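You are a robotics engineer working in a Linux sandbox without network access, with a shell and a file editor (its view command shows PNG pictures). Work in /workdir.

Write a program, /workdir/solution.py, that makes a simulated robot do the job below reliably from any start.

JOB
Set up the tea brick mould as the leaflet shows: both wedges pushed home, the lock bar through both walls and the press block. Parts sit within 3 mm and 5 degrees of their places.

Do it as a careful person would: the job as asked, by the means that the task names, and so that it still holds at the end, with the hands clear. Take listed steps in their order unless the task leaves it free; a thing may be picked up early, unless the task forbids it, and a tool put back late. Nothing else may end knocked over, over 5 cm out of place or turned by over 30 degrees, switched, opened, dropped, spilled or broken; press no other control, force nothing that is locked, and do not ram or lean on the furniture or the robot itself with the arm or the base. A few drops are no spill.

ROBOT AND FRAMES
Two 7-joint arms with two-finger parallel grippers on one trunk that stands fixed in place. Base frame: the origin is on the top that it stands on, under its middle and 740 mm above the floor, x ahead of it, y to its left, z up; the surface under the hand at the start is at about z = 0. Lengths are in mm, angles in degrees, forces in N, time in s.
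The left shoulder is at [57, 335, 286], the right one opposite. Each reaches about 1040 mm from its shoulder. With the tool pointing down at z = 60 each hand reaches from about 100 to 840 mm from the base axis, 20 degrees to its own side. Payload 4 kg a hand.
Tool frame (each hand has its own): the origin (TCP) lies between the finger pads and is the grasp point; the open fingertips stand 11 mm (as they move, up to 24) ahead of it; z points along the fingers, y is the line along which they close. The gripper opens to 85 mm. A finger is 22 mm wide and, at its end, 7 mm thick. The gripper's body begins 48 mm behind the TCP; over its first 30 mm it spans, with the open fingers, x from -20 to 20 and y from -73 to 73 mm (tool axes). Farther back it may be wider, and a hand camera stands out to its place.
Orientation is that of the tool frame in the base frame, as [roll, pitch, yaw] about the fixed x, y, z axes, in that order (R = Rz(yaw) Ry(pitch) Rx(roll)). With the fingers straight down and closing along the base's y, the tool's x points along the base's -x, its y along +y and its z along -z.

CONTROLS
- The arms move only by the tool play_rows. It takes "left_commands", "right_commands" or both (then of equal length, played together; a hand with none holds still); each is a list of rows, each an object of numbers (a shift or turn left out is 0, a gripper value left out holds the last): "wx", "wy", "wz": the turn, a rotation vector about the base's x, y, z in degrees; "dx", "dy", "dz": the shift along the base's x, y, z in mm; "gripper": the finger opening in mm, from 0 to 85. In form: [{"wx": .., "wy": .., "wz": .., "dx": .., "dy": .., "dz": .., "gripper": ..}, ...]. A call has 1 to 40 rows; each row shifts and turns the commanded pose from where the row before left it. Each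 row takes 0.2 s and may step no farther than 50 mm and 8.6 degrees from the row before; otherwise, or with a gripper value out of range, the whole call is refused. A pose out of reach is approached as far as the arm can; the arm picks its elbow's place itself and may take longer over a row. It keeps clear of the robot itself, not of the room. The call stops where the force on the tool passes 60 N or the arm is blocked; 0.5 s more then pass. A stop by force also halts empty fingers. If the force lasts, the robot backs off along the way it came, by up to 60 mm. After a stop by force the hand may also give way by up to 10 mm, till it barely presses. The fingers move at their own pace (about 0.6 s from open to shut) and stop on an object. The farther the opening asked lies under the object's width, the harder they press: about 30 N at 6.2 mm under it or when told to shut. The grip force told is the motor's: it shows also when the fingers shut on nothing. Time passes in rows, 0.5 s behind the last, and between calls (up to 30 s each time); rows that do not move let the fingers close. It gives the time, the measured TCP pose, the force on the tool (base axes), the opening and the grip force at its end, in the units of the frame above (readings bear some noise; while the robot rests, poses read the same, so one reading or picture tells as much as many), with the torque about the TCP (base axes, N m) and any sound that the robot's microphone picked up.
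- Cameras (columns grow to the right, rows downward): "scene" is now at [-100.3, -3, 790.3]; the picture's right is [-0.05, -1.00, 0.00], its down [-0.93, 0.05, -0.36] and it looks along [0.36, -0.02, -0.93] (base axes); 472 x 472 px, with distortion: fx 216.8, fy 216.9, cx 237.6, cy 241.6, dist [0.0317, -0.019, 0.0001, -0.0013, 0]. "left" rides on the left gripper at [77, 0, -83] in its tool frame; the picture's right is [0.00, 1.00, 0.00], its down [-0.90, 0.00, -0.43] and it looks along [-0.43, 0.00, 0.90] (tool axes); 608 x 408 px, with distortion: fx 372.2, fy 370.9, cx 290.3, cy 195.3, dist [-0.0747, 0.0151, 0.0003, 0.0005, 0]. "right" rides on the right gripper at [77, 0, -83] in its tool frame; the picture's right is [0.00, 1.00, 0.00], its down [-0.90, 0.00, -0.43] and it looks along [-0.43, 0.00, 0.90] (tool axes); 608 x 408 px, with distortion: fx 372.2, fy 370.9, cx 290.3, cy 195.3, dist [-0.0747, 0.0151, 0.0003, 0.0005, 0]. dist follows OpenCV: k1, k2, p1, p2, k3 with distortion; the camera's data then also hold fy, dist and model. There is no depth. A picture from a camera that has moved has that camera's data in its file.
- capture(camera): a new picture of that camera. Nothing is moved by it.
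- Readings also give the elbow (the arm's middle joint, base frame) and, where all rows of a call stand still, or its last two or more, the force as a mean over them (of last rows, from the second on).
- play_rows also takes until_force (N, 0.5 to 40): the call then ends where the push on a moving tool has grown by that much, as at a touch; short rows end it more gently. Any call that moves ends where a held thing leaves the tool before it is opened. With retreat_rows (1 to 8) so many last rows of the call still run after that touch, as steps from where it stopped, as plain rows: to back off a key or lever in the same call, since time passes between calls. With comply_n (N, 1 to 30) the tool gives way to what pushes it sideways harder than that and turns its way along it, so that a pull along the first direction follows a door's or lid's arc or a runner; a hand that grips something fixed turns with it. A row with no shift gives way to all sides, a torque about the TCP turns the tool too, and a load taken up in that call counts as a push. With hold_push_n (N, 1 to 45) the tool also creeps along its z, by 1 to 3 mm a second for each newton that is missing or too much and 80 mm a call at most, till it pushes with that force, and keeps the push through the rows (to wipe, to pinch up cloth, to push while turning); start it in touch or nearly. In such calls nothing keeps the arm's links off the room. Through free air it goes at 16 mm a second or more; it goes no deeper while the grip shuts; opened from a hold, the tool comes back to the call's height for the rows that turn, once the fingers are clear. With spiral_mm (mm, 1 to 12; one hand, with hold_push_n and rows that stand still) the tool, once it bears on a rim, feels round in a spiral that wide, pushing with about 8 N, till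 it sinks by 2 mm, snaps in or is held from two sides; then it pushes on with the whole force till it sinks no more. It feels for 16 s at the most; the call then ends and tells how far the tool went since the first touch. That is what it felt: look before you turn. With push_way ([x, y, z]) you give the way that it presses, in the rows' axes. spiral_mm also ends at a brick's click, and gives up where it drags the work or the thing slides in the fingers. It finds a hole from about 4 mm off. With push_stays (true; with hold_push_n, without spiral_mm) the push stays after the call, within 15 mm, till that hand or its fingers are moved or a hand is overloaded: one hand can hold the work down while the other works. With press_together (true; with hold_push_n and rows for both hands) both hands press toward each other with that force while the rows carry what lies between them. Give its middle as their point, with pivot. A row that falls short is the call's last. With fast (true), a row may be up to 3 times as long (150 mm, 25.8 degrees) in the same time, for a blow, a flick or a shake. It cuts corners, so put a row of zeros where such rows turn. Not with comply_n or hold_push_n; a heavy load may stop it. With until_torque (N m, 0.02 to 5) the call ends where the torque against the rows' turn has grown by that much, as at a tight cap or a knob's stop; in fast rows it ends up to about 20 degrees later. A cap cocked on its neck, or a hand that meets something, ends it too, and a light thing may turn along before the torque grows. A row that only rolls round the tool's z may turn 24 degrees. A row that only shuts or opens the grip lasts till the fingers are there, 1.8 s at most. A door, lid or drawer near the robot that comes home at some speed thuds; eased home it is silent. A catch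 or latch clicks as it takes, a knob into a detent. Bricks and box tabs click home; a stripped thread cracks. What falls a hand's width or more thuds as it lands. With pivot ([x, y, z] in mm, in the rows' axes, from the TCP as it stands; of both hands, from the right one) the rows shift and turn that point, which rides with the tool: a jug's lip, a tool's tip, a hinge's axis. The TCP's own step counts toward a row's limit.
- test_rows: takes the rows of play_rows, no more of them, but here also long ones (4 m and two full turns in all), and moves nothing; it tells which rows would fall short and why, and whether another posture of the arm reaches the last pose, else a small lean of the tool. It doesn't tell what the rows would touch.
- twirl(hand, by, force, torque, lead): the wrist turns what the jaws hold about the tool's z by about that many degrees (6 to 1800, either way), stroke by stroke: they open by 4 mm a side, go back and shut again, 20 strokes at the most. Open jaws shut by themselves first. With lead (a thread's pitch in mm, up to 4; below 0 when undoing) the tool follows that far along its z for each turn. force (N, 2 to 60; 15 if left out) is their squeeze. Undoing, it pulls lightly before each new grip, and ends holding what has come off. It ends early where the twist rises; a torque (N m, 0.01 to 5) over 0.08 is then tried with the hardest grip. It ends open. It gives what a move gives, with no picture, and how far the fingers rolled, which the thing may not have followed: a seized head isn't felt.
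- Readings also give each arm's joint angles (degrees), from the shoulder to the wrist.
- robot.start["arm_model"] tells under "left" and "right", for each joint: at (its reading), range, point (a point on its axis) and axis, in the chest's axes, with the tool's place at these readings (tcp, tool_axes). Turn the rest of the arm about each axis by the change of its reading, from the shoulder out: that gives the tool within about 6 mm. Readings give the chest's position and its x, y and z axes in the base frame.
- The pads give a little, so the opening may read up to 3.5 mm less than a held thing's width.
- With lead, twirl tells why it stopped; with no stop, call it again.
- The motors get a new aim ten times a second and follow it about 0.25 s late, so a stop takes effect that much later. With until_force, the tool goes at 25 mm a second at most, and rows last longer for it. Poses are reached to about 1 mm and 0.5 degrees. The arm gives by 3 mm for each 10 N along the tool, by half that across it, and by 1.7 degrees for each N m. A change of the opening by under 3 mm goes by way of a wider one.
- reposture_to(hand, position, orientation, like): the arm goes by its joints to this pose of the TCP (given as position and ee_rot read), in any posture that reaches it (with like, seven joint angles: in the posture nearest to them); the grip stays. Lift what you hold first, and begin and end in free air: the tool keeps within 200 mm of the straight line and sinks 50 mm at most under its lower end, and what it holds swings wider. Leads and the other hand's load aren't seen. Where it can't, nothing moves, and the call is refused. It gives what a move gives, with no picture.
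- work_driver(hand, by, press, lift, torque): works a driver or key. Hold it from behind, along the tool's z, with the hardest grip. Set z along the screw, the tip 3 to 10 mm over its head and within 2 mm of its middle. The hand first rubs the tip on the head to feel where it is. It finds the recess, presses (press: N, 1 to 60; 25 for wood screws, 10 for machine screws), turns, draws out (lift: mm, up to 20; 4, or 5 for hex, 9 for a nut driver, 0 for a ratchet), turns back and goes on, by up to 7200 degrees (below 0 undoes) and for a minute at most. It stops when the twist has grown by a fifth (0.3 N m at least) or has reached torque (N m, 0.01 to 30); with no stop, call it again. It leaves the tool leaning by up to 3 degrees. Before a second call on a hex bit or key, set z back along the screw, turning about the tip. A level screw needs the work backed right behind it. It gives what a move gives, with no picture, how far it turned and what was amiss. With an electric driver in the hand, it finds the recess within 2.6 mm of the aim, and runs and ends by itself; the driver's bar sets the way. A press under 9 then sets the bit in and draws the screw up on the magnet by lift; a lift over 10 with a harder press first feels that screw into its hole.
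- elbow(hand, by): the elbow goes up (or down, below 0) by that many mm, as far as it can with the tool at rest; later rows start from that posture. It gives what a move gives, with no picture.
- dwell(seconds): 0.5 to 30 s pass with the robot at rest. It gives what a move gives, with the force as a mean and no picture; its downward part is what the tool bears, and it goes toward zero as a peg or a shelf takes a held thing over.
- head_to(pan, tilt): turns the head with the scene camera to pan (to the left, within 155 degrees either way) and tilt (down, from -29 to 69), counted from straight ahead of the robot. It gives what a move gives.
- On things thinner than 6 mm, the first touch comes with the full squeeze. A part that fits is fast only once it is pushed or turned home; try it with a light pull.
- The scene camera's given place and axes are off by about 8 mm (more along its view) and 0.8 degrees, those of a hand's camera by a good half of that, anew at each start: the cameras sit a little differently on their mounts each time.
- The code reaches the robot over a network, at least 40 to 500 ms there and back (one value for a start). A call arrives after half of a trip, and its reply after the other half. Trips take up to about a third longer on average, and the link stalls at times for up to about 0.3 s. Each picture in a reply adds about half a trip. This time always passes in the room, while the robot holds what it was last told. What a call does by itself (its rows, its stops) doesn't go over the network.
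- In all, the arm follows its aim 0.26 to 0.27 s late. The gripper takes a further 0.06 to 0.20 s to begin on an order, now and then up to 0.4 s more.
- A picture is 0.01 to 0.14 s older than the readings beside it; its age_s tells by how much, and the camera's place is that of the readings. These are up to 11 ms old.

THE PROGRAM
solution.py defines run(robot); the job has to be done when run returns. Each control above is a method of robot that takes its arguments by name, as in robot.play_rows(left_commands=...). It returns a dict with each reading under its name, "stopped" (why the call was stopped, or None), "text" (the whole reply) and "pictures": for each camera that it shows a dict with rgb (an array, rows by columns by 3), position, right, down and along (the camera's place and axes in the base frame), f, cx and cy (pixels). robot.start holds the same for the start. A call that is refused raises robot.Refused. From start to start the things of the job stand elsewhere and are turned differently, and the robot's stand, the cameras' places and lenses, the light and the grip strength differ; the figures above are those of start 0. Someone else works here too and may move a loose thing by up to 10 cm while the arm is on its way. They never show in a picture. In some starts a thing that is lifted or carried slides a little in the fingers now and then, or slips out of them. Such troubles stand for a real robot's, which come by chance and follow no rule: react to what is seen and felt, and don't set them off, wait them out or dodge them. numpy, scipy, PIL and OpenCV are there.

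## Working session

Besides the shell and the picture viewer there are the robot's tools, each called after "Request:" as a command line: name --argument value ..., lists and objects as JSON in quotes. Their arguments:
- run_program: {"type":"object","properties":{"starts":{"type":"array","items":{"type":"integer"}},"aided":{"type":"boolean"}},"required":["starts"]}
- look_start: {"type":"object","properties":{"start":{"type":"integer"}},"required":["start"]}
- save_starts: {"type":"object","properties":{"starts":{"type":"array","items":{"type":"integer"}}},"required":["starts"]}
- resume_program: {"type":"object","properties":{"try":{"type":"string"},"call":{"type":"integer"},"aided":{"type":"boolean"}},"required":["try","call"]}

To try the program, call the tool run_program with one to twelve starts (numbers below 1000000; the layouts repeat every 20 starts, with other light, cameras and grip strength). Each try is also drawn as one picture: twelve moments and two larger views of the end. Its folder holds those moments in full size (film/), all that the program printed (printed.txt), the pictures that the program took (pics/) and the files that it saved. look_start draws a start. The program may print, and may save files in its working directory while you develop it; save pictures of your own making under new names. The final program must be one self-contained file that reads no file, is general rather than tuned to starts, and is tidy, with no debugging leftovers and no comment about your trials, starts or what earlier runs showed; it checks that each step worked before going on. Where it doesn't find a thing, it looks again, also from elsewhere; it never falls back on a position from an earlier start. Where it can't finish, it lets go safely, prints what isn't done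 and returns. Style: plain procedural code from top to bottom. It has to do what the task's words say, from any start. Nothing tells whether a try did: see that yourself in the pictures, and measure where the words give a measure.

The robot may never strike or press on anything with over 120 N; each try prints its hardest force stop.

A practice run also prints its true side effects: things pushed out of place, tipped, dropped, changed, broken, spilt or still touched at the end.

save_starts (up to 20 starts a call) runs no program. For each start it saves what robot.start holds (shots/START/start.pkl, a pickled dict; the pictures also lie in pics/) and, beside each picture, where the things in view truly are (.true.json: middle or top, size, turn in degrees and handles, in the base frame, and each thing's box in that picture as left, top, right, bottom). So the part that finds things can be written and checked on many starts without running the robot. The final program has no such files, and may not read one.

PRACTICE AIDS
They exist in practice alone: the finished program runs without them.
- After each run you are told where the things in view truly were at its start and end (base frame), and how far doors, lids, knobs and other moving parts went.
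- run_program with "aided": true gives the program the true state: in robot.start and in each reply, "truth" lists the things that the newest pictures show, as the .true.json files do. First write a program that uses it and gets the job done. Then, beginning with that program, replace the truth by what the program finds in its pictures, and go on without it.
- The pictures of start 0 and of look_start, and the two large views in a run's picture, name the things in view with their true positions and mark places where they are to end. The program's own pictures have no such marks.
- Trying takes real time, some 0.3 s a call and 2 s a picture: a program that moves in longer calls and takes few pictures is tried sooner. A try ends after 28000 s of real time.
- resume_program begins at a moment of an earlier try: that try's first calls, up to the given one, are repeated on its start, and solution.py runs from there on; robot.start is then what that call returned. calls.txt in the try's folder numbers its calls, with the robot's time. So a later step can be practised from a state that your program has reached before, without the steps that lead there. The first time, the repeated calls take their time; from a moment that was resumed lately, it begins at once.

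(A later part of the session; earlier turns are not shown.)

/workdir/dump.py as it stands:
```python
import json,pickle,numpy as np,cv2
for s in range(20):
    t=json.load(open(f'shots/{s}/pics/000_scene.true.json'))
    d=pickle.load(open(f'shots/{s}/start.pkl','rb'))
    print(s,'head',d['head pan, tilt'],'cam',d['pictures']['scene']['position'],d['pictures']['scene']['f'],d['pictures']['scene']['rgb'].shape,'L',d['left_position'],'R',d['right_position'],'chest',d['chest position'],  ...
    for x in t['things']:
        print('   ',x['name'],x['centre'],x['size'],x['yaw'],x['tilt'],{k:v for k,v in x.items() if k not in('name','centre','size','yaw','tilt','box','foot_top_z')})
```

View /workdir/pics/m0.png

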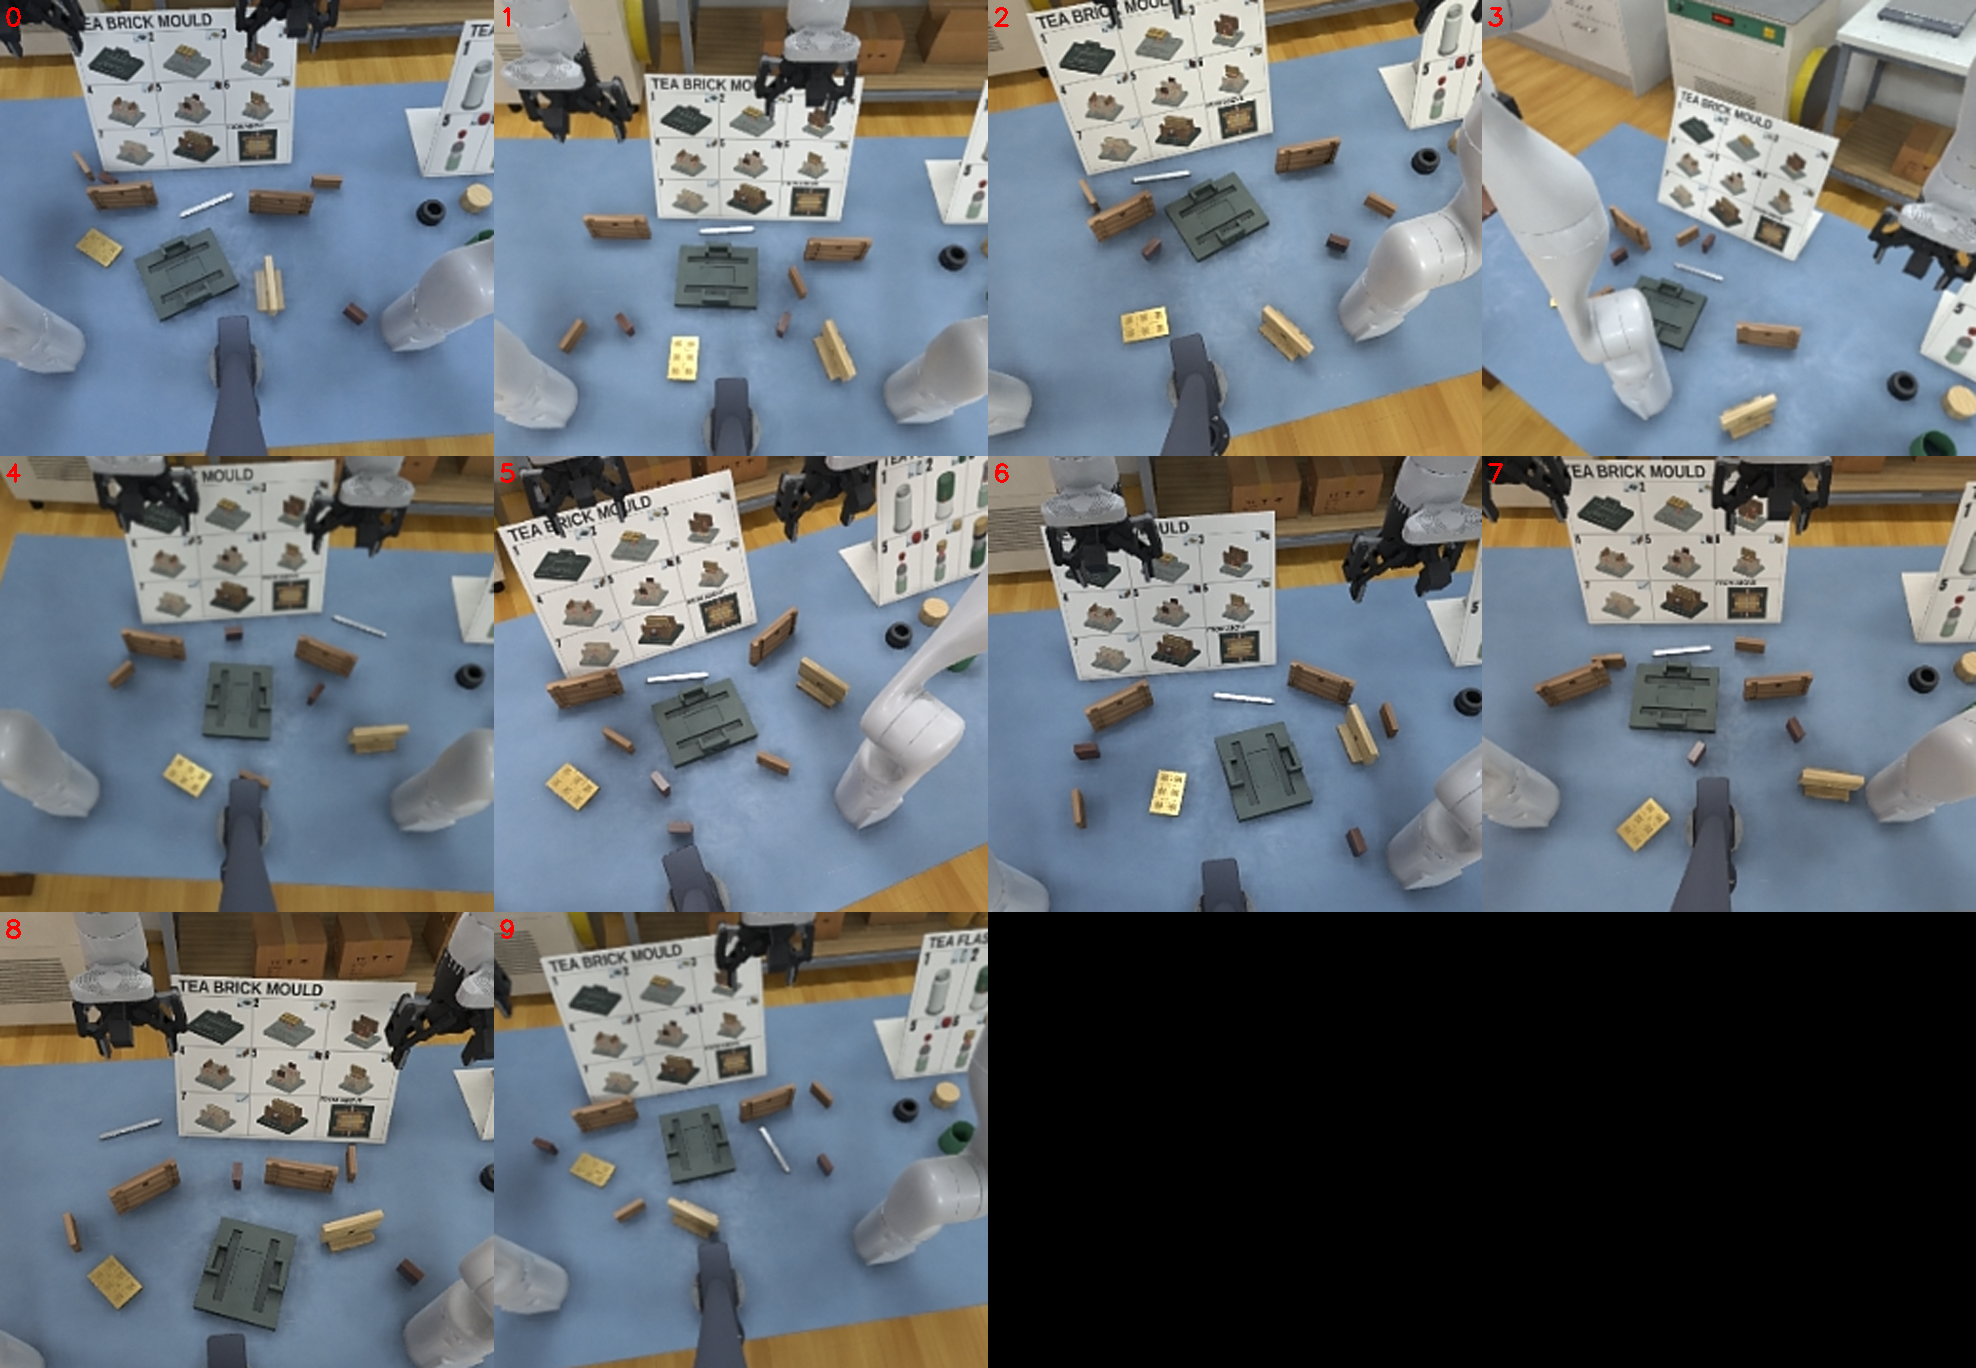

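View /workdir/pics/m1.png

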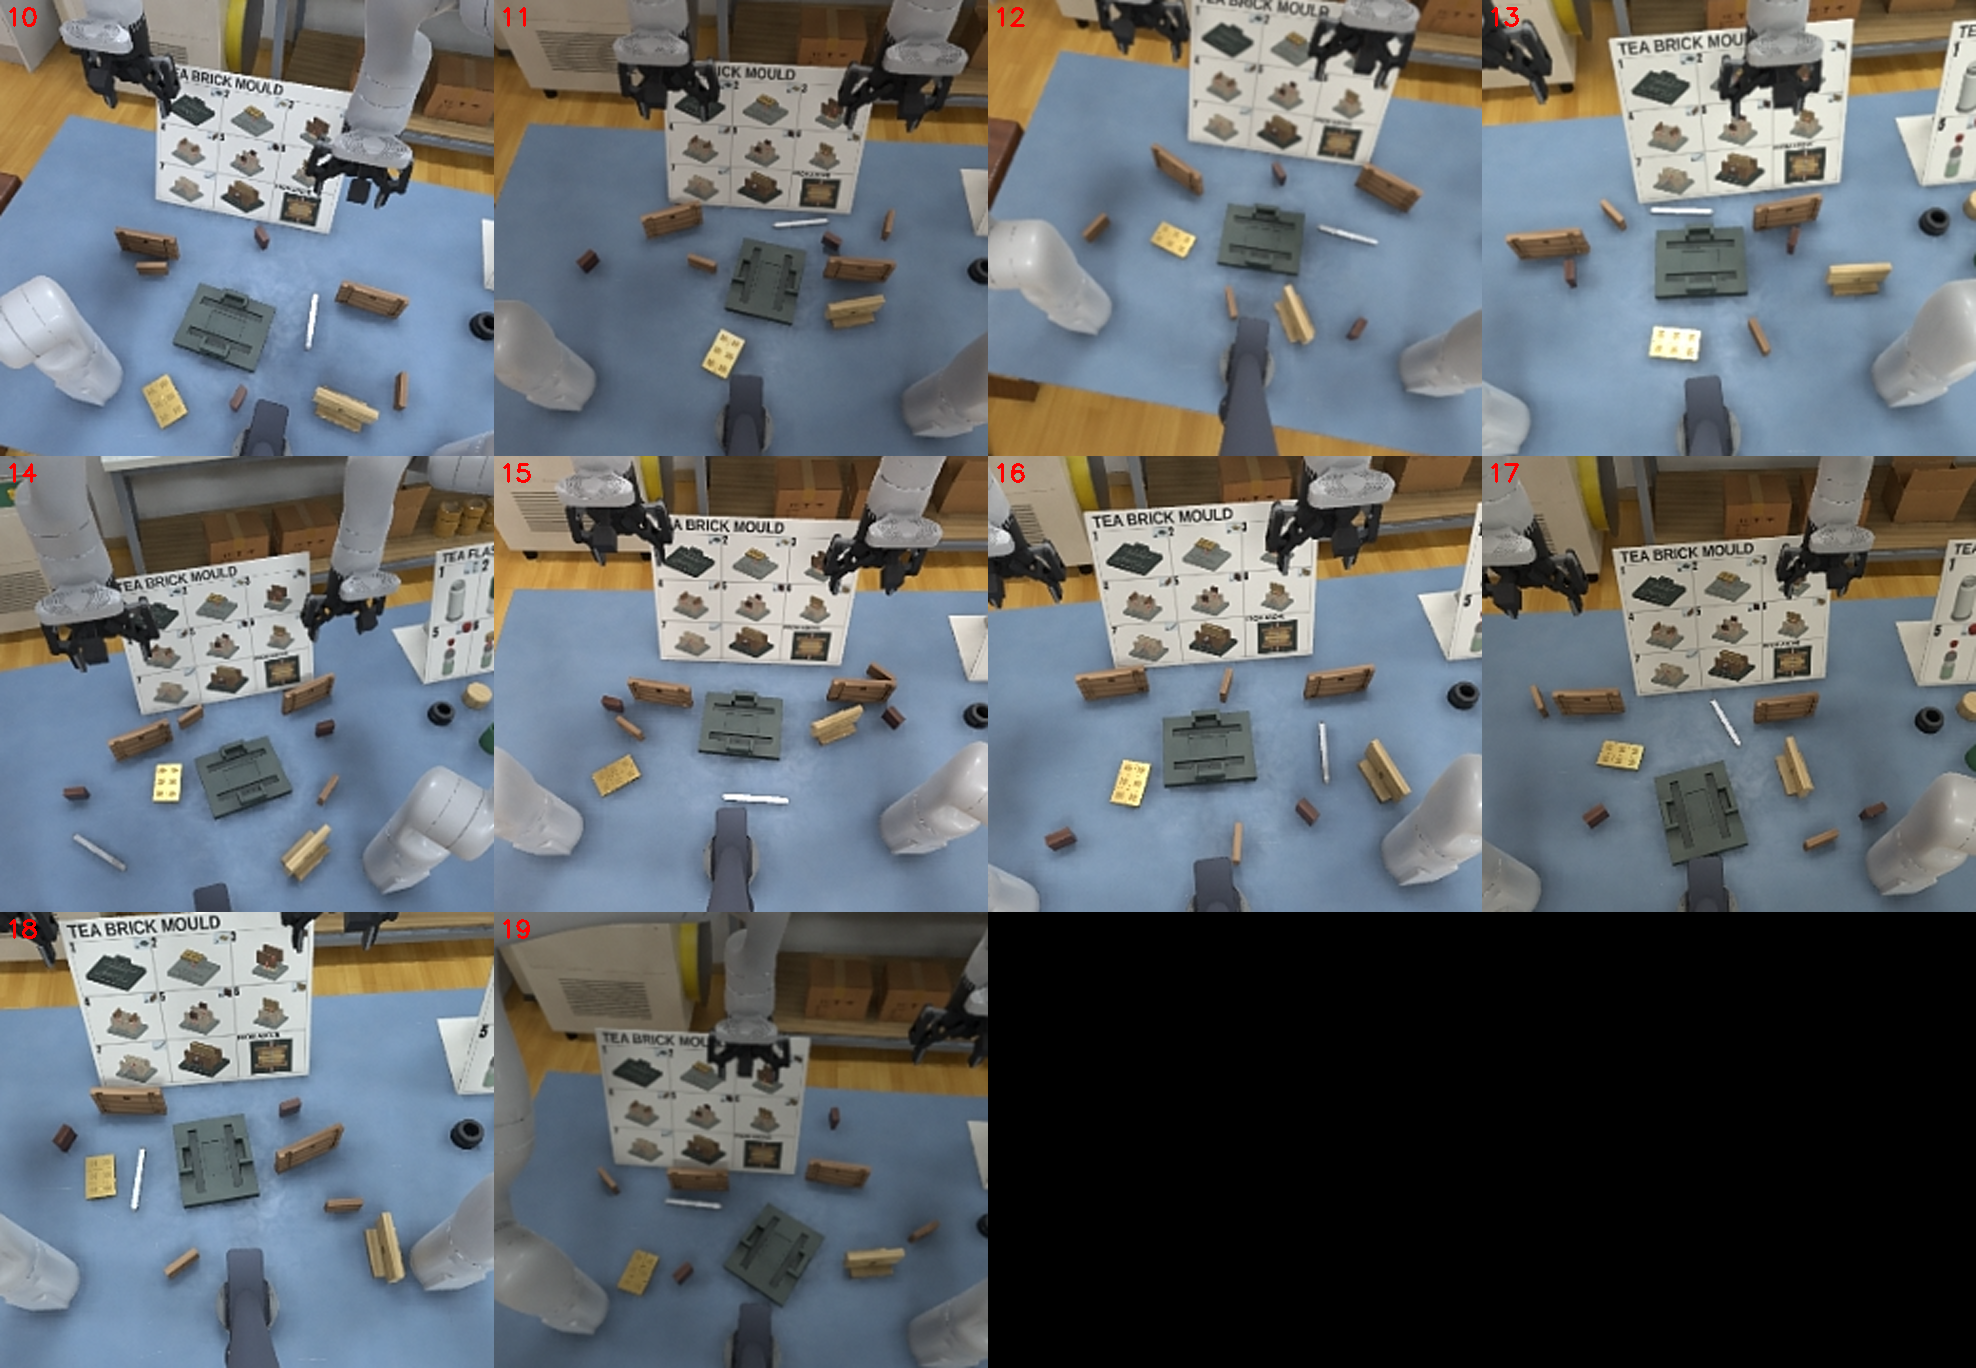

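```bash
cd /workdir; python dump.py | tail -n +121 | grep -v -E 'flask|sleeve' | cut -c1-170 | sed -e 's/\.0,/,/g' -e 's/\.0\]/]/g' -e 's/ 0 {}//' | awk '{ if ($2=="head") print; else {gsub(/\[[0-9]+, [0-9]+, [0-9]+\] (-?[0-9.]+)$/,$NF); print}}'
```

```text
    steel lock bar [519, 172, 5] -164.0
    brick mould leaflet [568, -145, 133] -97.0
9 head [-8.5, 66.8] cam [-98.2  -9.3 792.3] 207.1 (472, 472, 3) L [438.4, 321.6, 312] R [440.4, -132.6, 326.3] chest [0.1, -0.1, 286] 372.2 (408, 608, 3)
    iron mould bed [330, 9, 19] -174.0
    brass pattern plate [295, 237, 6] 56.0
    long mould wall [412, 198, 36] -80.0
    short mould wall [187, 159, 18] -155.0
    dark wedge [356, 333, 19] 62.0
    long mould wall [394, -160, 36] -76.0
    short mould wall [414, -295, 18] 119.0
    dark wedge [233, -260, 19] 19.0
    press block [153, 30, 31] 56.0
    steel lock bar [293, -162, 5] -71.0
    brick mould leaflet [575, 37, 133] -85.0
10 head [14.3, 59.7] cam [-89.9  17.8 800.7] 219.6 (472, 472, 3) L [436.8, 323.6, 329.2] R [373.8, -43.6, 287.9] chest [0, 0.1, 286.1] 372.2 (408, 608, 3)
    iron mould bed [219, 123, 19] 85.0
    brass pattern plate [50, 192, 6] 46.0
    long mould wall [350, 334, 36] -87.0
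    short mould wall [304, 309, 18] 15.0
    dark wedge [440, 100, 19] -137.0
    long mould wall [337, -149, 36] -93.0
    short mould wall [173, -225, 18] 90.0
    dark wedge [85, 61, 19] -16.0
    press block [116, -124, 31] -98.0
    steel lock bar [276, -44, 5] 92.0
    brick mould leaflet [592, 165, 133] -89.0
11 head [3.7, 62.3] cam [-91.3   4.4 797.5] 220.5 (472, 472, 3) L [437.3, 142.2, 319.4] R [422.6, -181.1, 333.1] chest [-0, 0.1, 285.6] 372.2 (408, 608, 3)
    iron mould bed [299, -30, 19] -10.0
    brass pattern plate [135, 48, 6] -23.0
    long mould wall [419, 183, 36] -67.0
    short mould wall [324, 109, 18] 162.0
    dark wedge [313, 351, 19] -32.0
    long mould wall [322, -215, 36] -91.0
    short mould wall [450, -294, 18] 76.0
    dark wedge [396, -166, 19] 57.0
    press block [237, -201, 31] 104.0
    steel lock bar [448, -102, 5] -170.0
    brick mould leaflet [581, -6, 133] -91.0
12 head [10.9, 68.8] cam [-101.4   11.4  790.2] 213.8 (472, 472, 3) L [478.1, 258.7, 262.4] R [451.9, -85, 289] chest [-0, 0, 285.8] 372.2 (408, 608, 3)
    iron mould bed [273, 11, 19] -89.0
    brass pattern plate [238, 197, 6] -107.0
    long mould wall [391, 218, 36] -118.0
    short mould wall [231, 360, 18] 62.0
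    dark wedge [432, -2, 19] 38.0
    long mould wall [427, -237, 36] -113.0
    short mould wall [119, 50, 18] -68.0
    dark wedge [109, -199, 19] 155.0
    press block [113, -78, 31] 30.0
    steel lock bar [315, -168, 5] -7.0
    brick mould leaflet [594, 10, 133] -90.0
13 head [-6.7, 63.4] cam [-93.2  -7.8 796.1] 242.0 (472, 472, 3) L [406.7, 215.1, 348.6] R [437.6, -141.5, 260] chest [0.1, -0, 285.8] 372.2 (408, 608, 3)
    iron mould bed [316, -16, 19] -94.0
    brass pattern plate [161, 42, 6] -102.0
    long mould wall [371, 259, 36] -90.0
    short mould wall [435, 145, 18] 126.0
    dark wedge [314, 222, 19] -176.0
    long mould wall [389, -192, 36] -83.0
    short mould wall [153, -103, 18] -73.0
    dark wedge [336, -196, 19] -26.0
    press block [244, -296, 31] -93.0
    steel lock bar [436, 11, 5] -8.0
    brick mould leaflet [565, -113, 133] -89.0
14 head [-13, 57.4] cam [-86.7 -17.  803.7] 219.5 (472, 472, 3) L [368.7, 73.6, 344.8] R [439.3, -319.9, 244.2] chest [0.1, -0, 285.7] 372.2 (408, 608, 3)
    iron mould bed [298, -104, 19] -82.0
    brass pattern plate [318, 53, 6] -12.0
    long mould wall [415, 92, 36] -77.0
    short mould wall [463, -20, 18] -154.0
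    dark wedge [326, 235, 19] 83.0
    long mould wall [455, -295, 36] -75.0
    short mould wall [223, -267, 18] 42.0
    dark wedge [366, -308, 19] -87.0
    press block [110, -185, 31] -60.0
    steel lock bar [204, 199, 5] 137.0
    brick mould leaflet [600, -119, 133] -90.0
15 head [0.3, 64.5] cam [-9.420e+01  3.000e-01  7.948e+02] 209.6 (472, 472, 3) L [430.2, 162.4, 315.5] R [404, -219.2, 279.7] chest [0.1, -0.1, 285.7] 372.2 (408, 608, 
    iron mould bed [278, -22, 19] -96.0
    brass pattern plate [166, 233, 6] 122.0
    long mould wall [342, 152, 36] -99.0
    short mould wall [265, 214, 18] 143.0
    dark wedge [322, 256, 19] -104.0
    long mould wall [347, -278, 36] -93.0
    short mould wall [399, -336, 18] 136.0
    dark wedge [290, -345, 19] -146.0
    press block [273, -218, 31] -67.0
    steel lock bar [117, -46, 5] 176.0
    brick mould leaflet [538, -47, 133] -92.0
16 head [-7.7, 60.6] cam [-89.6  -9.6 799.5] 240.1 (472, 472, 3) L [485.2, 244.6, 251] R [415.8, -196.5, 330.5] chest [0, 0.1, 285.6] 372.2 (408, 608, 3)
    iron mould bed [301, -14, 19] -92.0
    brass pattern plate [250, 133, 6] -18.0
    long mould wall [455, 157, 36] -87.0
    short mould wall [112, -44, 18] 78.0
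    dark wedge [159, 250, 19] -73.0
    long mould wall [399, -285, 36] -87.0
    short mould wall [434, -65, 18] 70.0
    dark wedge [151, -172, 19] -147.0
    press block [201, -324, 31] 15.0
    steel lock bar [268, -232, 5] 81.0
    brick mould leaflet [600, -53, 133] -92.0
17 head [-4.6, 59.8] cam [-87.2  -5.9 799. ] 233.8 (472, 472, 3) L [404.3, 219.4, 320.2] R [496.7, -220.4, 246.6] chest [-0, -0, 285.7] 372.2 (408, 608, 3)
    iron mould bed [184, 8, 19] -168.0
    brass pattern plate [310, 160, 6] 78.0
    long mould wall [422, 224, 36] -90.0
    short mould wall [442, 334, 18] 113.0
    dark wedge [182, 197, 19] -54.0
    long mould wall [384, -180, 36] -84.0
    short mould wall [111, -209, 18] -162.0
    dark wedge [156, -315, 19] 106.0
    press block [248, -182, 31] 9.0
    steel lock bar [374, -55, 5] 113.0
    brick mould leaflet [561, -72, 133] -87.0
18 head [-3.1, 67] cam [-97.8  -3.4 792.1] 243.1 (472, 472, 3) L [452, 302, 317.4] R [437.8, -140.5, 337.7] chest [0.1, 0.1, 285.9] 372.2 (408, 608, 3)
    iron mould bed [273, 47, 19] -173.0
    brass pattern plate [250, 261, 6] -175.0
    long mould wall [392, 206, 36] -93.0
    short mould wall [76, 107, 18] -145.0
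    dark wedge [327, 330, 19] -26.0
    long mould wall [273, -126, 36] -66.0
    short mould wall [167, -180, 18] -179.0
    dark wedge [370, -102, 19] 108.0
    press block [81, -241, 31] -178.0
    steel lock bar [243, 190, 5] -95.0
    brick mould leaflet [544, 65, 133] -88.0
19 head [5.5, 59.9] cam [-88.3   6.9 800.4] 210.5 (472, 472, 3) L [457.7, 44.9, 246.6] R [461.6, -287.2, 308.5] chest [0.1, 0.1, 285.8] 372.2 (408, 608, 3)
    iron mould bed [202, -32, 19] 151.0
    brass pattern plate [137, 239, 6] 165.0
    long mould wall [344, 143, 36] -87.0
    short mould wall [334, 348, 18] 135.0
    dark wedge [139, 147, 19] -37.0
    long mould wall [385, -159, 36] -95.0
    short mould wall [270, -337, 18] -147.0
    dark wedge [554, -162, 19] -174.0
    press block [196, -223, 31] 101.0
    steel lock bar [298, 153, 5] -2.0
    brick mould leaflet [487, 142, 133] -89.0
```

```bash
cd /workdir; mkdir -p dev; cat > dev/lib0.py <<'E'
import numpy as np, pickle, json
from scipy.spatial.transform import Rotation as Rot
S = {}
def pose(hand):
    r = S['r']
    return np.array(r[hand+'_position'], float), Rot.from_euler('xyz', r[hand+'_ee_rot'], degrees=True).as_matrix()
def down(yaw=0, pitch=0):
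    return (Rot.from_euler('z', yaw, degrees=True)*Rot.from_euler('y', -pitch, degrees=True)).as_matrix() @ np.diag([-1., 1, -1])
def rows_to(p0, R0, p, R, step=45, turn=8):
    w = Rot.from_matrix(R @ R0.T).as_rotvec(degrees=True)
    d = np.array(p, float) - p0
    n = int(max(1, np.ceil(np.linalg.norm(d)/step), np.ceil(np.linalg.norm(w)/turn)))
    return [dict(dx=d[0]/n, dy=d[1]/n, dz=d[2]/n, wx=w[0]/n, wy=w[1]/n, wz=w[2]/n) for _ in range(n)]
def go(robot, hand, p, R, grip=None, step=45, **kw):
    p0, R0 = pose(hand)
    rows = rows_to(p0, R0, p, R, step)
    if grip is not None:
        for r in rows: r['gripper'] = grip
    while rows:
        r = robot.play_rows(**{hand+'_commands': rows[:40]}, **kw)
        S['r'] = r
        rows = rows[40:]
    p1, R1 = pose(hand)
    print('go', hand, np.round(p,1), 'err', np.round(p1-p,2), np.round(Rot.from_matrix(R1@R.T).as_rotvec(degrees=True),2), r['stopped'], r[hand+'_joint angles'], r['time'])
    return r
def look(robot, hand, target, R, dist):
    al = R @ np.array([-0.4313, 0, 0.9022])
    cam = np.array(target, float) - al*dist
    go(robot, hand, cam - R @ np.array([77, 0, -83.]), R)
    return robot.capture(camera=hand)
E
cat dev/lib0.py > solution.py; cat >> solution.py <<'E'
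def run(robot):
    S['r'] = robot.start
    print(robot.start.keys())
    print(robot.start.get('truth'))
    go(robot, 'left', [330, 400, 320], down())
    go(robot, 'right', [300, -60, 320], down(0, 20))
    print(S['r']['text'], S['r'].keys(), S['r'].get('pictures', {}).keys())
    c = look(robot, 'right', [510, -46, 130], down(0, 35), 340)
    print(c['text'], c.keys())
    for z, x in ((200, 545), (125, 510), (50, 480)):
        for y in (90, -46, -180):
            look(robot, 'right', [x, y, z], down(0, 25), 175)
    look(robot, 'right', [510, -46, 130], down(0, 35), 340)
    for a, dd in ((0,260),(0,200)):
        look(robot, 'right', [311, 29, 20], down(a, -25), dd)
    look(robot, 'right', [311, 29, 20], down(0, 0), 200)
    look(robot, 'right', [311, 29, 20], down(0, 20), 200)
    look(robot, 'right', [311, 29, 20], down(60, 20), 200)
    look(robot, 'right', [311, 29, 20], down(90, 20), 200)
E
```

```text
(no output)
```

Request:
run_program --starts '[1]' --aided true

```text
start 1: the program ran to its end; ended at 43 s after 36 calls; force stops 0; side effects: none; picture: runs/003_start1/film.png
truly, at the start (base frame, mm): iron mould bed middle [311.0, 29.0, 19.0], turned -93.0 degrees; brass pattern plate middle [136.0, 92.0, 6.0], turned -2.0 degrees; long mould wall middle [419.0, 245.0, 36.0], turned -91.0 degrees; short mould wall middle [178.0, 307.0, 18.0], turned 63.0 degrees; dark wedge middle [200.0, 209.0, 19.0], turned -137.0 degrees; long mould wall middle [358.0, -226.0, 36.0], turned -90.0 degrees; short mould wall middle [289.0, -139.0, 18.0], turned 110.0 degrees; dark wedge middle [196.0, -103.0, 19.0], turned -26.0 degrees; press block middle [138.0, -200.0, 31.0], turned 16.0 degrees; steel lock bar middle [429.0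, 8.0, 5.0], turned 3.0 degrees; brick mould leaflet middle [555.0, -46.0, 133.0], turned -92.0 degrees
truly, at the end (base frame, mm): iron mould bed middle [311.0, 29.0, 19.0], turned -93.0 degrees; brass pattern plate middle [136.0, 92.0, 6.0], turned -2.0 degrees; long mould wall middle [419.0, 245.0, 36.0], turned -91.0 degrees; short mould wall middle [178.0, 307.0, 18.0], turned 63.0 degrees; dark wedge middle [200.0, 209.0, 19.0], turned -137.0 degrees; long mould wall middle [358.0, -226.0, 36.0], turned -90.0 degrees; short mould wall middle [289.0, -139.0, 18.0], turned 110.0 degrees; dark wedge middle [196.0, -103.0, 19.0], turned -26.0 degrees; press block middle [138.0, -200.0, 31.0], turned 16.0 degrees; steel lock bar middle [429.0, 8.0, 5.0], turned 3.0 degrees; brick mould leaflet middle [555.0, -46.0, 133.0], turned -92.0 degrees
_position', 'right_ee_rot', 'right_wrist_force', 'right_moment', 'right_opening', 'right_grip_force', 'right_joint angles', 'right_elbow', "right joints allow a turn about the tool's z of", 'chest position', 'chest axes', 'head pan, tilt', 'truth', 'pictures']) dict_keys([])
go right [324.6 -46.  273.3] err [ 0.38  2.2  -1.04] [-0.25  0.4  -0.07] None [44.9, 7.4, -30.6, 117.9, 46.7, 56.1, 77.8] 6.8
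taken dict_keys(['stopped', 'text', 'taken', 'truth', 'pictures'])
go right [514.7  90.  268.5] err [-2.73 -2.8  -1.61] [-0.09 -0.3  -0.14] None [38.2, 35.1, -25.5, 74.1, 40.1, 64.6, 107.0] 9.3
go right [514.7 -46.  268.5] err [ 3.37  1.3  -1.71] [ 0.45 -0.1   0.31] None [21.1, 23.1, -27.8, 93.8, 36.1, 52.0, 115.6] 11.0
go right [ 514.7 -180.   268.5] err [-0.23  2.4   1.09] [-0.09  0.1  -0.14] None [1.0, 13.4, -29.3, 106.2, 27.3, 42.9, 134.5] 12.9
go right [479.7  90.  193.5] err [ 0.37 -3.7   0.59] [-0.27  0.2  -0.13] None [41.2, 36.7, -23.2, 85.2, 43.9, 55.2, 97.0] 16.2
go right [479.7 -46.  193.5] err [ 0.47  0.6  -0.01] [-0.  -0.1 -0.1] None [27.2, 25.0, -23.6, 106.0, 44.5, 41.8, 100.9] 18.7
go right [ 479.7 -180.   193.5] err [ 1.77 -1.8   2.39] [ 0.18 -0.1  -0.02] None [6.1, 15.5, -25.0, 119.7, 39.7, 29.3, 118.7] 20.4
go right [449.7  90.  118.5] err [-1.43  2.2  -5.81] [-0.09  0.1   0.26] None [46.8, 41.3, -18.7, 93.7, 51.0, 45.2, 83.8] 23.1
go right [449.7 -46.  118.5] err [-0.93  2.1   5.99] [ 0.18 -0.1   0.08] None [36.0, 29.3, -16.1, 115.0, 56.8, 32.0, 82.8] 25.0
go right [ 449.7 -180.   118.5] err [-0.83 -2.5  -3.81] [ 0.  -0.  -0.1] None [24.6, 22.1, -6.4, 131.3, 73.0, 15.4, 80.3] 26.9
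go right [324.6 -46.  273.3] err [ 0.18 -0.6   1.66] [-0.33  0.1  -0.03] None [46.8, 6.6, -28.3, 118.2, 46.2, 55.9, 78.5] 30.1
go right [343.2  29.  172.2] err [ 0.49  1.3  -2.22] [-0.   0.1 -0. ] None [24.4, 44.9, -30.8, 77.6, 2.2, 78.6, 128.8] 33.0
go right [343.8  29.  112.2] err [ 1.21 -1.1   0.68] [ 0.  0. -0.] None [24.3, 49.3, -30.0, 81.1, 4.1, 71.3, 129.7] 34.5
go right [301.7  29.  117.4] err [-0.54  0.7  -0.34] [-0.  -0.1 -0.2] None [41.3, 32.2, -21.4, 104.5, 15.7, 46.2, 109.1] 36.4
go right [269.   29.  108.4] err [ 1.23  0.3  -0.2 ] [ 0.19  0.1  -0.13] None [76.1, 27.6, 3.5, 117.9, 33.2, 32.8, 78.9] 38.2
go right [290.   -7.4 108.4] err [0.01 0.3  1.9 ] [-0.13 -0.03  0.27] None [31.0, 23.1, -27.1, 131.3, 47.5, 11.5, 140.4] 40.9
go right [311.  -13.  108.4] err [ 0.3  -0.67 -1.3 ] [ 0.1  -0.09 -0.23] None [-2.9, 40.6, -62.1, 124.8, 54.8, 26.9, 174.0] 43.0
```

```bash
cd /workdir; ls runs/003_start1 runs/003_start1/pics | head -80; head -c 6000 runs/003_start1/printed.txt; cat runs/003_start1/calls.txt | head -20
```

```text
runs/003_start1:
calls.txt
film
film.png
pics
printed.txt
solution.py

runs/003_start1/pics:
000_left.json
000_left.png
000_right.json
000_right.png
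000_scene.json
000_scene.png
005_right.json
005_right.png
007_right.json
007_right.png
010_right.json
010_right.png
012_right.json
012_right.png
015_right.json
015_right.png
017_right.json
017_right.png
019_right.json
019_right.png
022_right.json
022_right.png
024_right.json
024_right.png
026_right.json
026_right.png
029_right.json
029_right.png
031_right.json
031_right.png
033_right.json
033_right.png
036_right.json
036_right.png
038_right.json
038_right.png
040_right.json
040_right.png
043_right.json
043_right.png
dict_keys(['stopped', 'text', 'time', 'left_position', 'left_ee_rot', 'left_wrist_force', 'left_moment', 'left_opening', 'left_grip_force', 'left_joint angles', 'left_elbow', 'right_position', 'right_ee_rot', 'right_wrist_force', 'right_moment', 'right_opening', 'right_grip_force', 'right_joint angles', 'right_elbow', 'chest position', 'chest axes', 'head pan, tilt', 'truth', 'pictures', 'arm_model'])
[{'name': 'iron mould bed', 'centre': [311.0, 29.0, 19.0], 'size': [170.0, 140.0, 38.0], 'yaw': -93.0, 'tilt': 0, 'foot_top_z': [0.0, 38.0]}, {'name': 'brass pattern plate', 'centre': [136.0, 92.0, 6.0], 'size': [83.0, 53.0, 11.0], 'yaw': -2.0, 'tilt': 0, 'foot_top_z': [0.0, 11.0]}, {'name': 'long mould wall', 'centre': [419.0, 245.0, 36.0], 'size': [130.0, 15.0, 72.0], 'yaw': -91.0, 'tilt': 0, 'foot_top_z': [0.0, 72.0]}, {'name': 'short mould wall', 'centre': [178.0, 307.0, 18.0], 'size': [12.0, 63.0, 36.0], 'yaw': 63.0, 'tilt': 0, 'foot_top_z': [0.0, 36.0]}, {'name': 'dark wedge', 'centre': [200.0, 209.0, 19.0], 'size': [40.0, 16.0, 38.0], 'yaw': -137.0, 'tilt': 0, 'foot_top_z': [0.0, 38.0]}, {'name': 'long mould wall', 'centre': [358.0, -226.0, 36.0], 'size': [130.0, 15.0, 72.0], 'yaw': -90.0, 'tilt': 0, 'foot_top_z': [0.0, 72.0]}, {'name': 'short mould wall',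 'centre': [289.0, -139.0, 18.0], 'size': [12.0, 63.0, 36.0], 'yaw': 110.0, 'tilt': 0, 'foot_top_z': [0.0, 36.0]}, {'name': 'dark wedge', 'centre': [196.0, -103.0, 19.0], 'size': [40.0, 16.0, 38.0], 'yaw': -26.0, 'tilt': 0, 'foot_top_z': [0.0, 38.0]}, {'name': 'press block', 'centre': [138.0, -200.0, 31.0], 'size': [108.0, 53.0, 62.0], 'yaw': 16.0, 'tilt': 0, 'foot_top_z': [0.0, 62.0]}, {'name': 'steel lock bar', 'centre': [429.0, 8.0, 5.0], 'size': [10.0, 130.0, 10.0], 'yaw': 3.0, 'tilt': 0, 'foot_top_z': [0.0, 10.0]}, {'name': 'brick mould leaflet', 'centre': [555.0, -46.0, 133.0], 'size': [420.0, 193.0, 265.0], 'yaw': -92.0, 'tilt': 0, 'foot_top_z': [0.0, 265.0]}]
go left [330 400 320] err [-0.8  0.6  2.5] [-0.2 -0.2  0.1] None [-97.9, 21.5, -105.9, 105.9, 20.7, 80.7, 167.4] 3.8
go right [300 -60 320] err [-0.9 -0.7  2.6] [ 0.19 -0.2   0.07] None [26.7, 1.0, -37.0, 106.5, 20.5, 64.7, 108.9] 5.4
time: 5.4
left_position: [329.4, 399.6, 322.7]
left_ee_rot: [-180.0, 0.0, 180.0]
left_wrist_force: [-0.2, -0.4, -0.3]
left_moment: [-0.01, -0.02, 0.02]
left_opening: 85.1
left_grip_force: 0.1
left_joint angles: [-97.5, 21.1, -105.5, 105.7, 20.6, 80.8, 167.5]
left_elbow: [24.6, 471.4, 678.8]
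right_position: [299.1, -60.7, 322.6]
right_ee_rot: [179.8, 20.2, -180.0]
right_wrist_force: [-1.0, -0.6, -0.2]
right_moment: [-0.01, 0.01, 0.01]
right_opening: 85.2
right_grip_force: 0.0
right_joint angles: [26.7, 1.0, -37.0, 106.5, 20.5, 64.7, 108.9]
right_elbow: [67.8, -335.8, 707.0]
right joints allow a turn about the tool's z of: [280.0, -60.0]
chest position: [0.0, -0.0, 285.6]
chest axes: [[1.0, 0.0, 0.0], [0.0, 1.0, 0.0], [0.0, 0.0, 1.0]]
head pan, tilt: [-0.2, 61.9] dict_keys(['stopped', 'text', 'time', 'left_position', 'left_ee_rot', 'left_wrist_force', 'left_moment', 'left_opening', 'left_grip_force', 'left_joint angles', 'left_elbow', 'right_position', 'right_ee_rot', 'right_wrist_force', 'right_moment', 'right_opening', 'right_grip_force', 'right_joint angles', 'right_elbow', "right joints allow a turn about the tool's z of", 'chest position', 'chest axes', 'head pan, tilt', 'truth', 'pictures']) dict_keys([])
go right [324.6 -46.  273.3] err [ 0.38  2.2  -1.04] [-0.25  0.4  -0.07] None [44.9, 7.4, -30.6, 117.9, 46.7, 56.1, 77.8] 6.8
taken dict_keys(['stopped', 'text', 'taken', 'truth', 'pictures'])
go right [514.7  90.  268.5] err [-2.73 -2.8  -1.61] [-0.09 -0.3  -0.14] None [38.2, 35.1, -25.5, 74.1, 40.1, 64.6, 107.0] 9.3
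go right [514.7 -46.  268.5] err [ 3.37  1.3  -1.71] [ 0.45 -0.1   0.31] None [21.1, 23.1, -27.8, 93.8, 36.1, 52.0, 115.6] 11.0
go right [ 514.7 -180.   268.5] err [-0.23  2.4   1.09] [-0.09  0.1  -0.14] None [1.0, 13.4, -29.3, 106.2, 27.3, 42.9, 134.5] 12.9
go right [479.7  90.  193.5] err [ 0.37 -3.7   0.59] [-0.27  0.2  -0.13] None [41.2, 36.7, -23.2, 85.2, 43.9, 55.2, 97.0] 16.2
go right [479.7 -46.  193.5] err [ 0.47  0.6  -0.01] [-0.  -0.1 -0.1] None [27.2, 25.0, -23.6, 106.0, 44.5, 41.8, 100.9] 18.7
go right [ 479.7 -180.   193.5] err [ 1.77 -1.8   2.39] [ 0.18 -0.1  -0.02] None [6.1, 15.5, -25.0, 119.7, 39.7, 29.3, 118.7] 20.4
go right [449.7  90.  118.5] err [-1.43  2.2  -5.81] [-0.09  0.1   0.26] None [46.8, 41.3, -18.7, 93.7, 51.0, 45.2, 83.8] 23.1
go right [449.7 -46.  118.5] err [-0.93  2.1   5.99] [ 0.18 -0.1   0.08] None [36.0, 29.3, -16.1, 115.0, 56.8, 32.0, 82.8] 25.0
go right [ 449.7 -180.   118.5] err [-0.83 -2.5  -3.81] [ 0.  -0.  -0.1] None [24.6, 22.1, -6.4, 131.3, 73.0, 15.4, 80.3] 26.9
go right [324.6 -46.  273.3] err [ 0.18 -0.6   1.66] [-0.33  0.1  -0.03] None [46.8, 6.6, -28.3, 118.2, 46.2, 55.9, 78.5] 30.1
go right [343.2  29.  172.2] err [ 0.49  1.3  -2.22] [-0.   0.1 -0. ] None [24.4, 44.9, -30.8, 77.6, 2.2, 78.6, 128.8] 33.0
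go right [343.8  29.  112.2] err [ 1.21 -1.1   0.68] [ 0.  0. -0.] None [24.3, 49.3, -30.0, 81.1, 4.1, 71.3, 129.7] 34.5
go right [301.7  29.  117.4] err [-0.54  0.7  -0.34] [-0.  -0.1 -0.2] None [41.3, 32.2, -21.4, 104.5, 15.7, 46.2, 109.1] 36.4
go right [269.   29.  108.4] err [ 1.23  0.3  -0.2 ] [ 0.19  0.1  -0.13] None [76.1, 27.6, 3.5, 117.9, 33.2, 32.8, 78.9] 38.2
go right [290.   -7.4 108.4] err [0.01 0.3  1.9 ] [-0.13 -0.03  0.27] None [31.0, 23.1, -27.1, 131.3, 47.5, 11.5, 140.4] 40.9
go right [311.  -13.  108.4] err [ 0.3  -0.67 -1.3 ] [ 0.1  -0.09 -0.23] None [-2.9, 40.6, -62.1, 124.8, 54.8, 26.9, 174.0] 43.0
1 3.8 s play_rows
2 5.4 s play_rows
3 6.8 s play_rows
4 7.0 s capture
5 9.3 s play_rows
6 9.5 s capture
7 11.0 s play_rows
8 11.2 s capture
9 12.9 s play_rows
10 13.1 s capture
11 16.2 s play_rows
12 16.4 s capture
13 18.7 s play_rows
14 18.9 s capture
15 20.4 s play_rows
16 20.6 s capture
17 23.1 s play_rows
18 23.3 s capture
19 25.0 s play_rows
20 25.2 s capture
```

View /workdir/runs/003_start1/film.png

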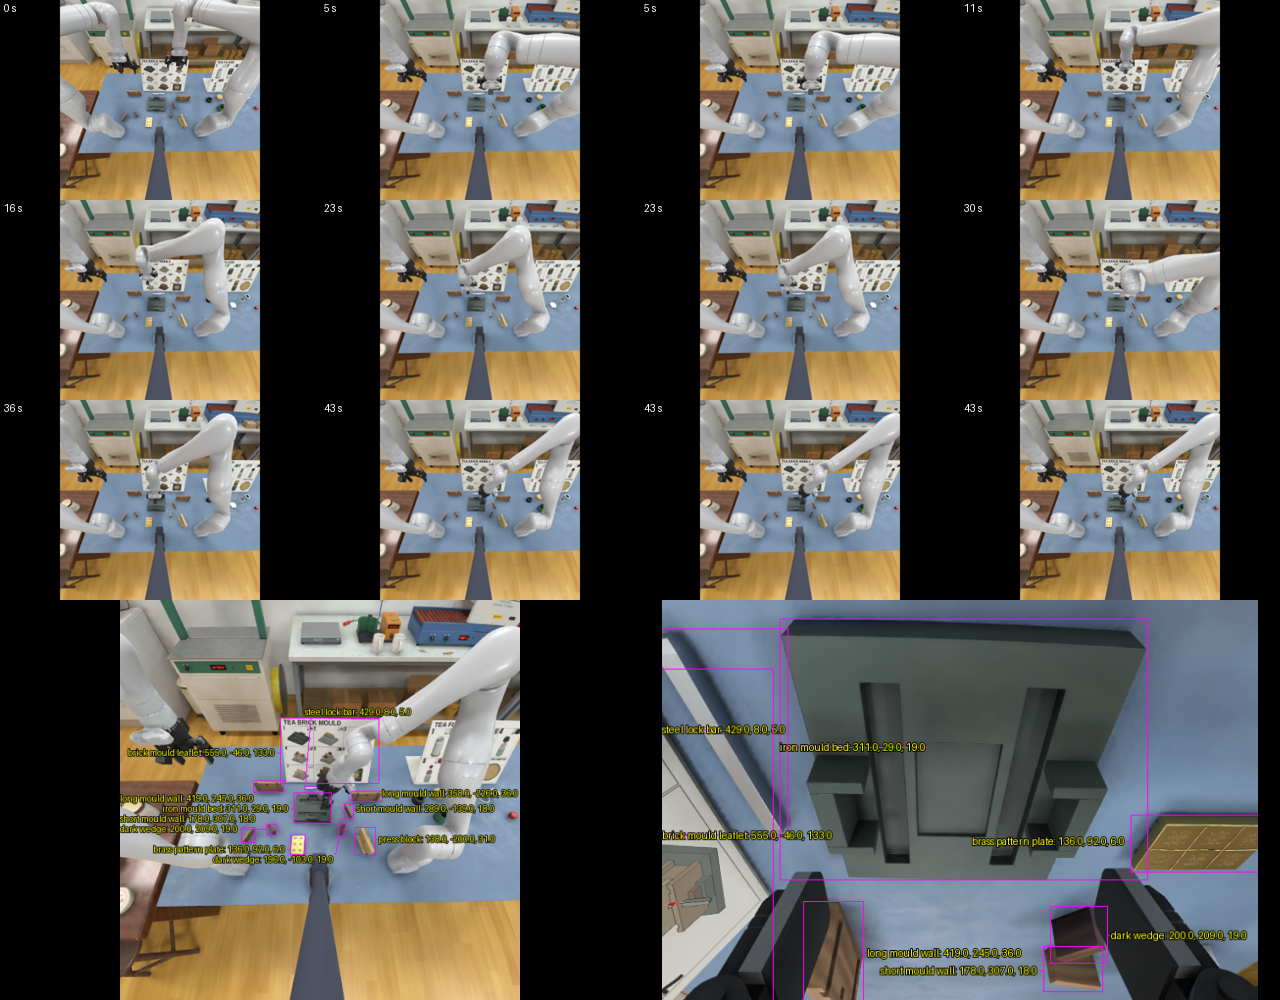

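```bash
cd /workdir; python - <<'E'
import cv2,glob,numpy as np
fs=sorted(glob.glob('runs/003_start1/pics/*_right.png'))[1:]
print(fs)
ims=[cv2.imread(f)[::-1,::-1] for f in fs]
cv2.imwrite('pics/leaf_all.png',cv2.resize(ims[0],None,fx=2.5,fy=2.5,interpolation=cv2.INTER_CUBIC))
for k in range(3):
    cv2.imwrite(f'pics/leaf{k}.png',np.vstack([cv2.resize(i[60:],None,fx=1.7,fy=1.7,interpolation=cv2.INTER_CUBIC) for i in ims[1+3*k:4+3*k]]))
cv2.imwrite('pics/bed.png',np.vstack([np.hstack(ims[11+2*i:13+2*i]) for i in range(3)]))
E
```

```text
['runs/003_start1/pics/005_right.png', 'runs/003_start1/pics/007_right.png', 'runs/003_start1/pics/010_right.png', 'runs/003_start1/pics/012_right.png', 'runs/003_start1/pics/015_right.png', 'runs/003_start1/pics/017_right.png', 'runs/003_start1/pics/019_right.png', 'runs/003_start1/pics/022_right.png', 'runs/003_start1/pics/024_right.png', 'runs/003_start1/pics/026_right.png', 'runs/003_start1/pics/029_right.png', 'runs/003_start1/pics/031_right.png', 'runs/003_start1/pics/033_right.png', 'runs/003_start1/pics/036_right.png', 'runs/003_start1/pics/038_right.png', 'runs/003_start1/pics/040_right.png', 'runs/003_start1/pics/043_right.png']
```

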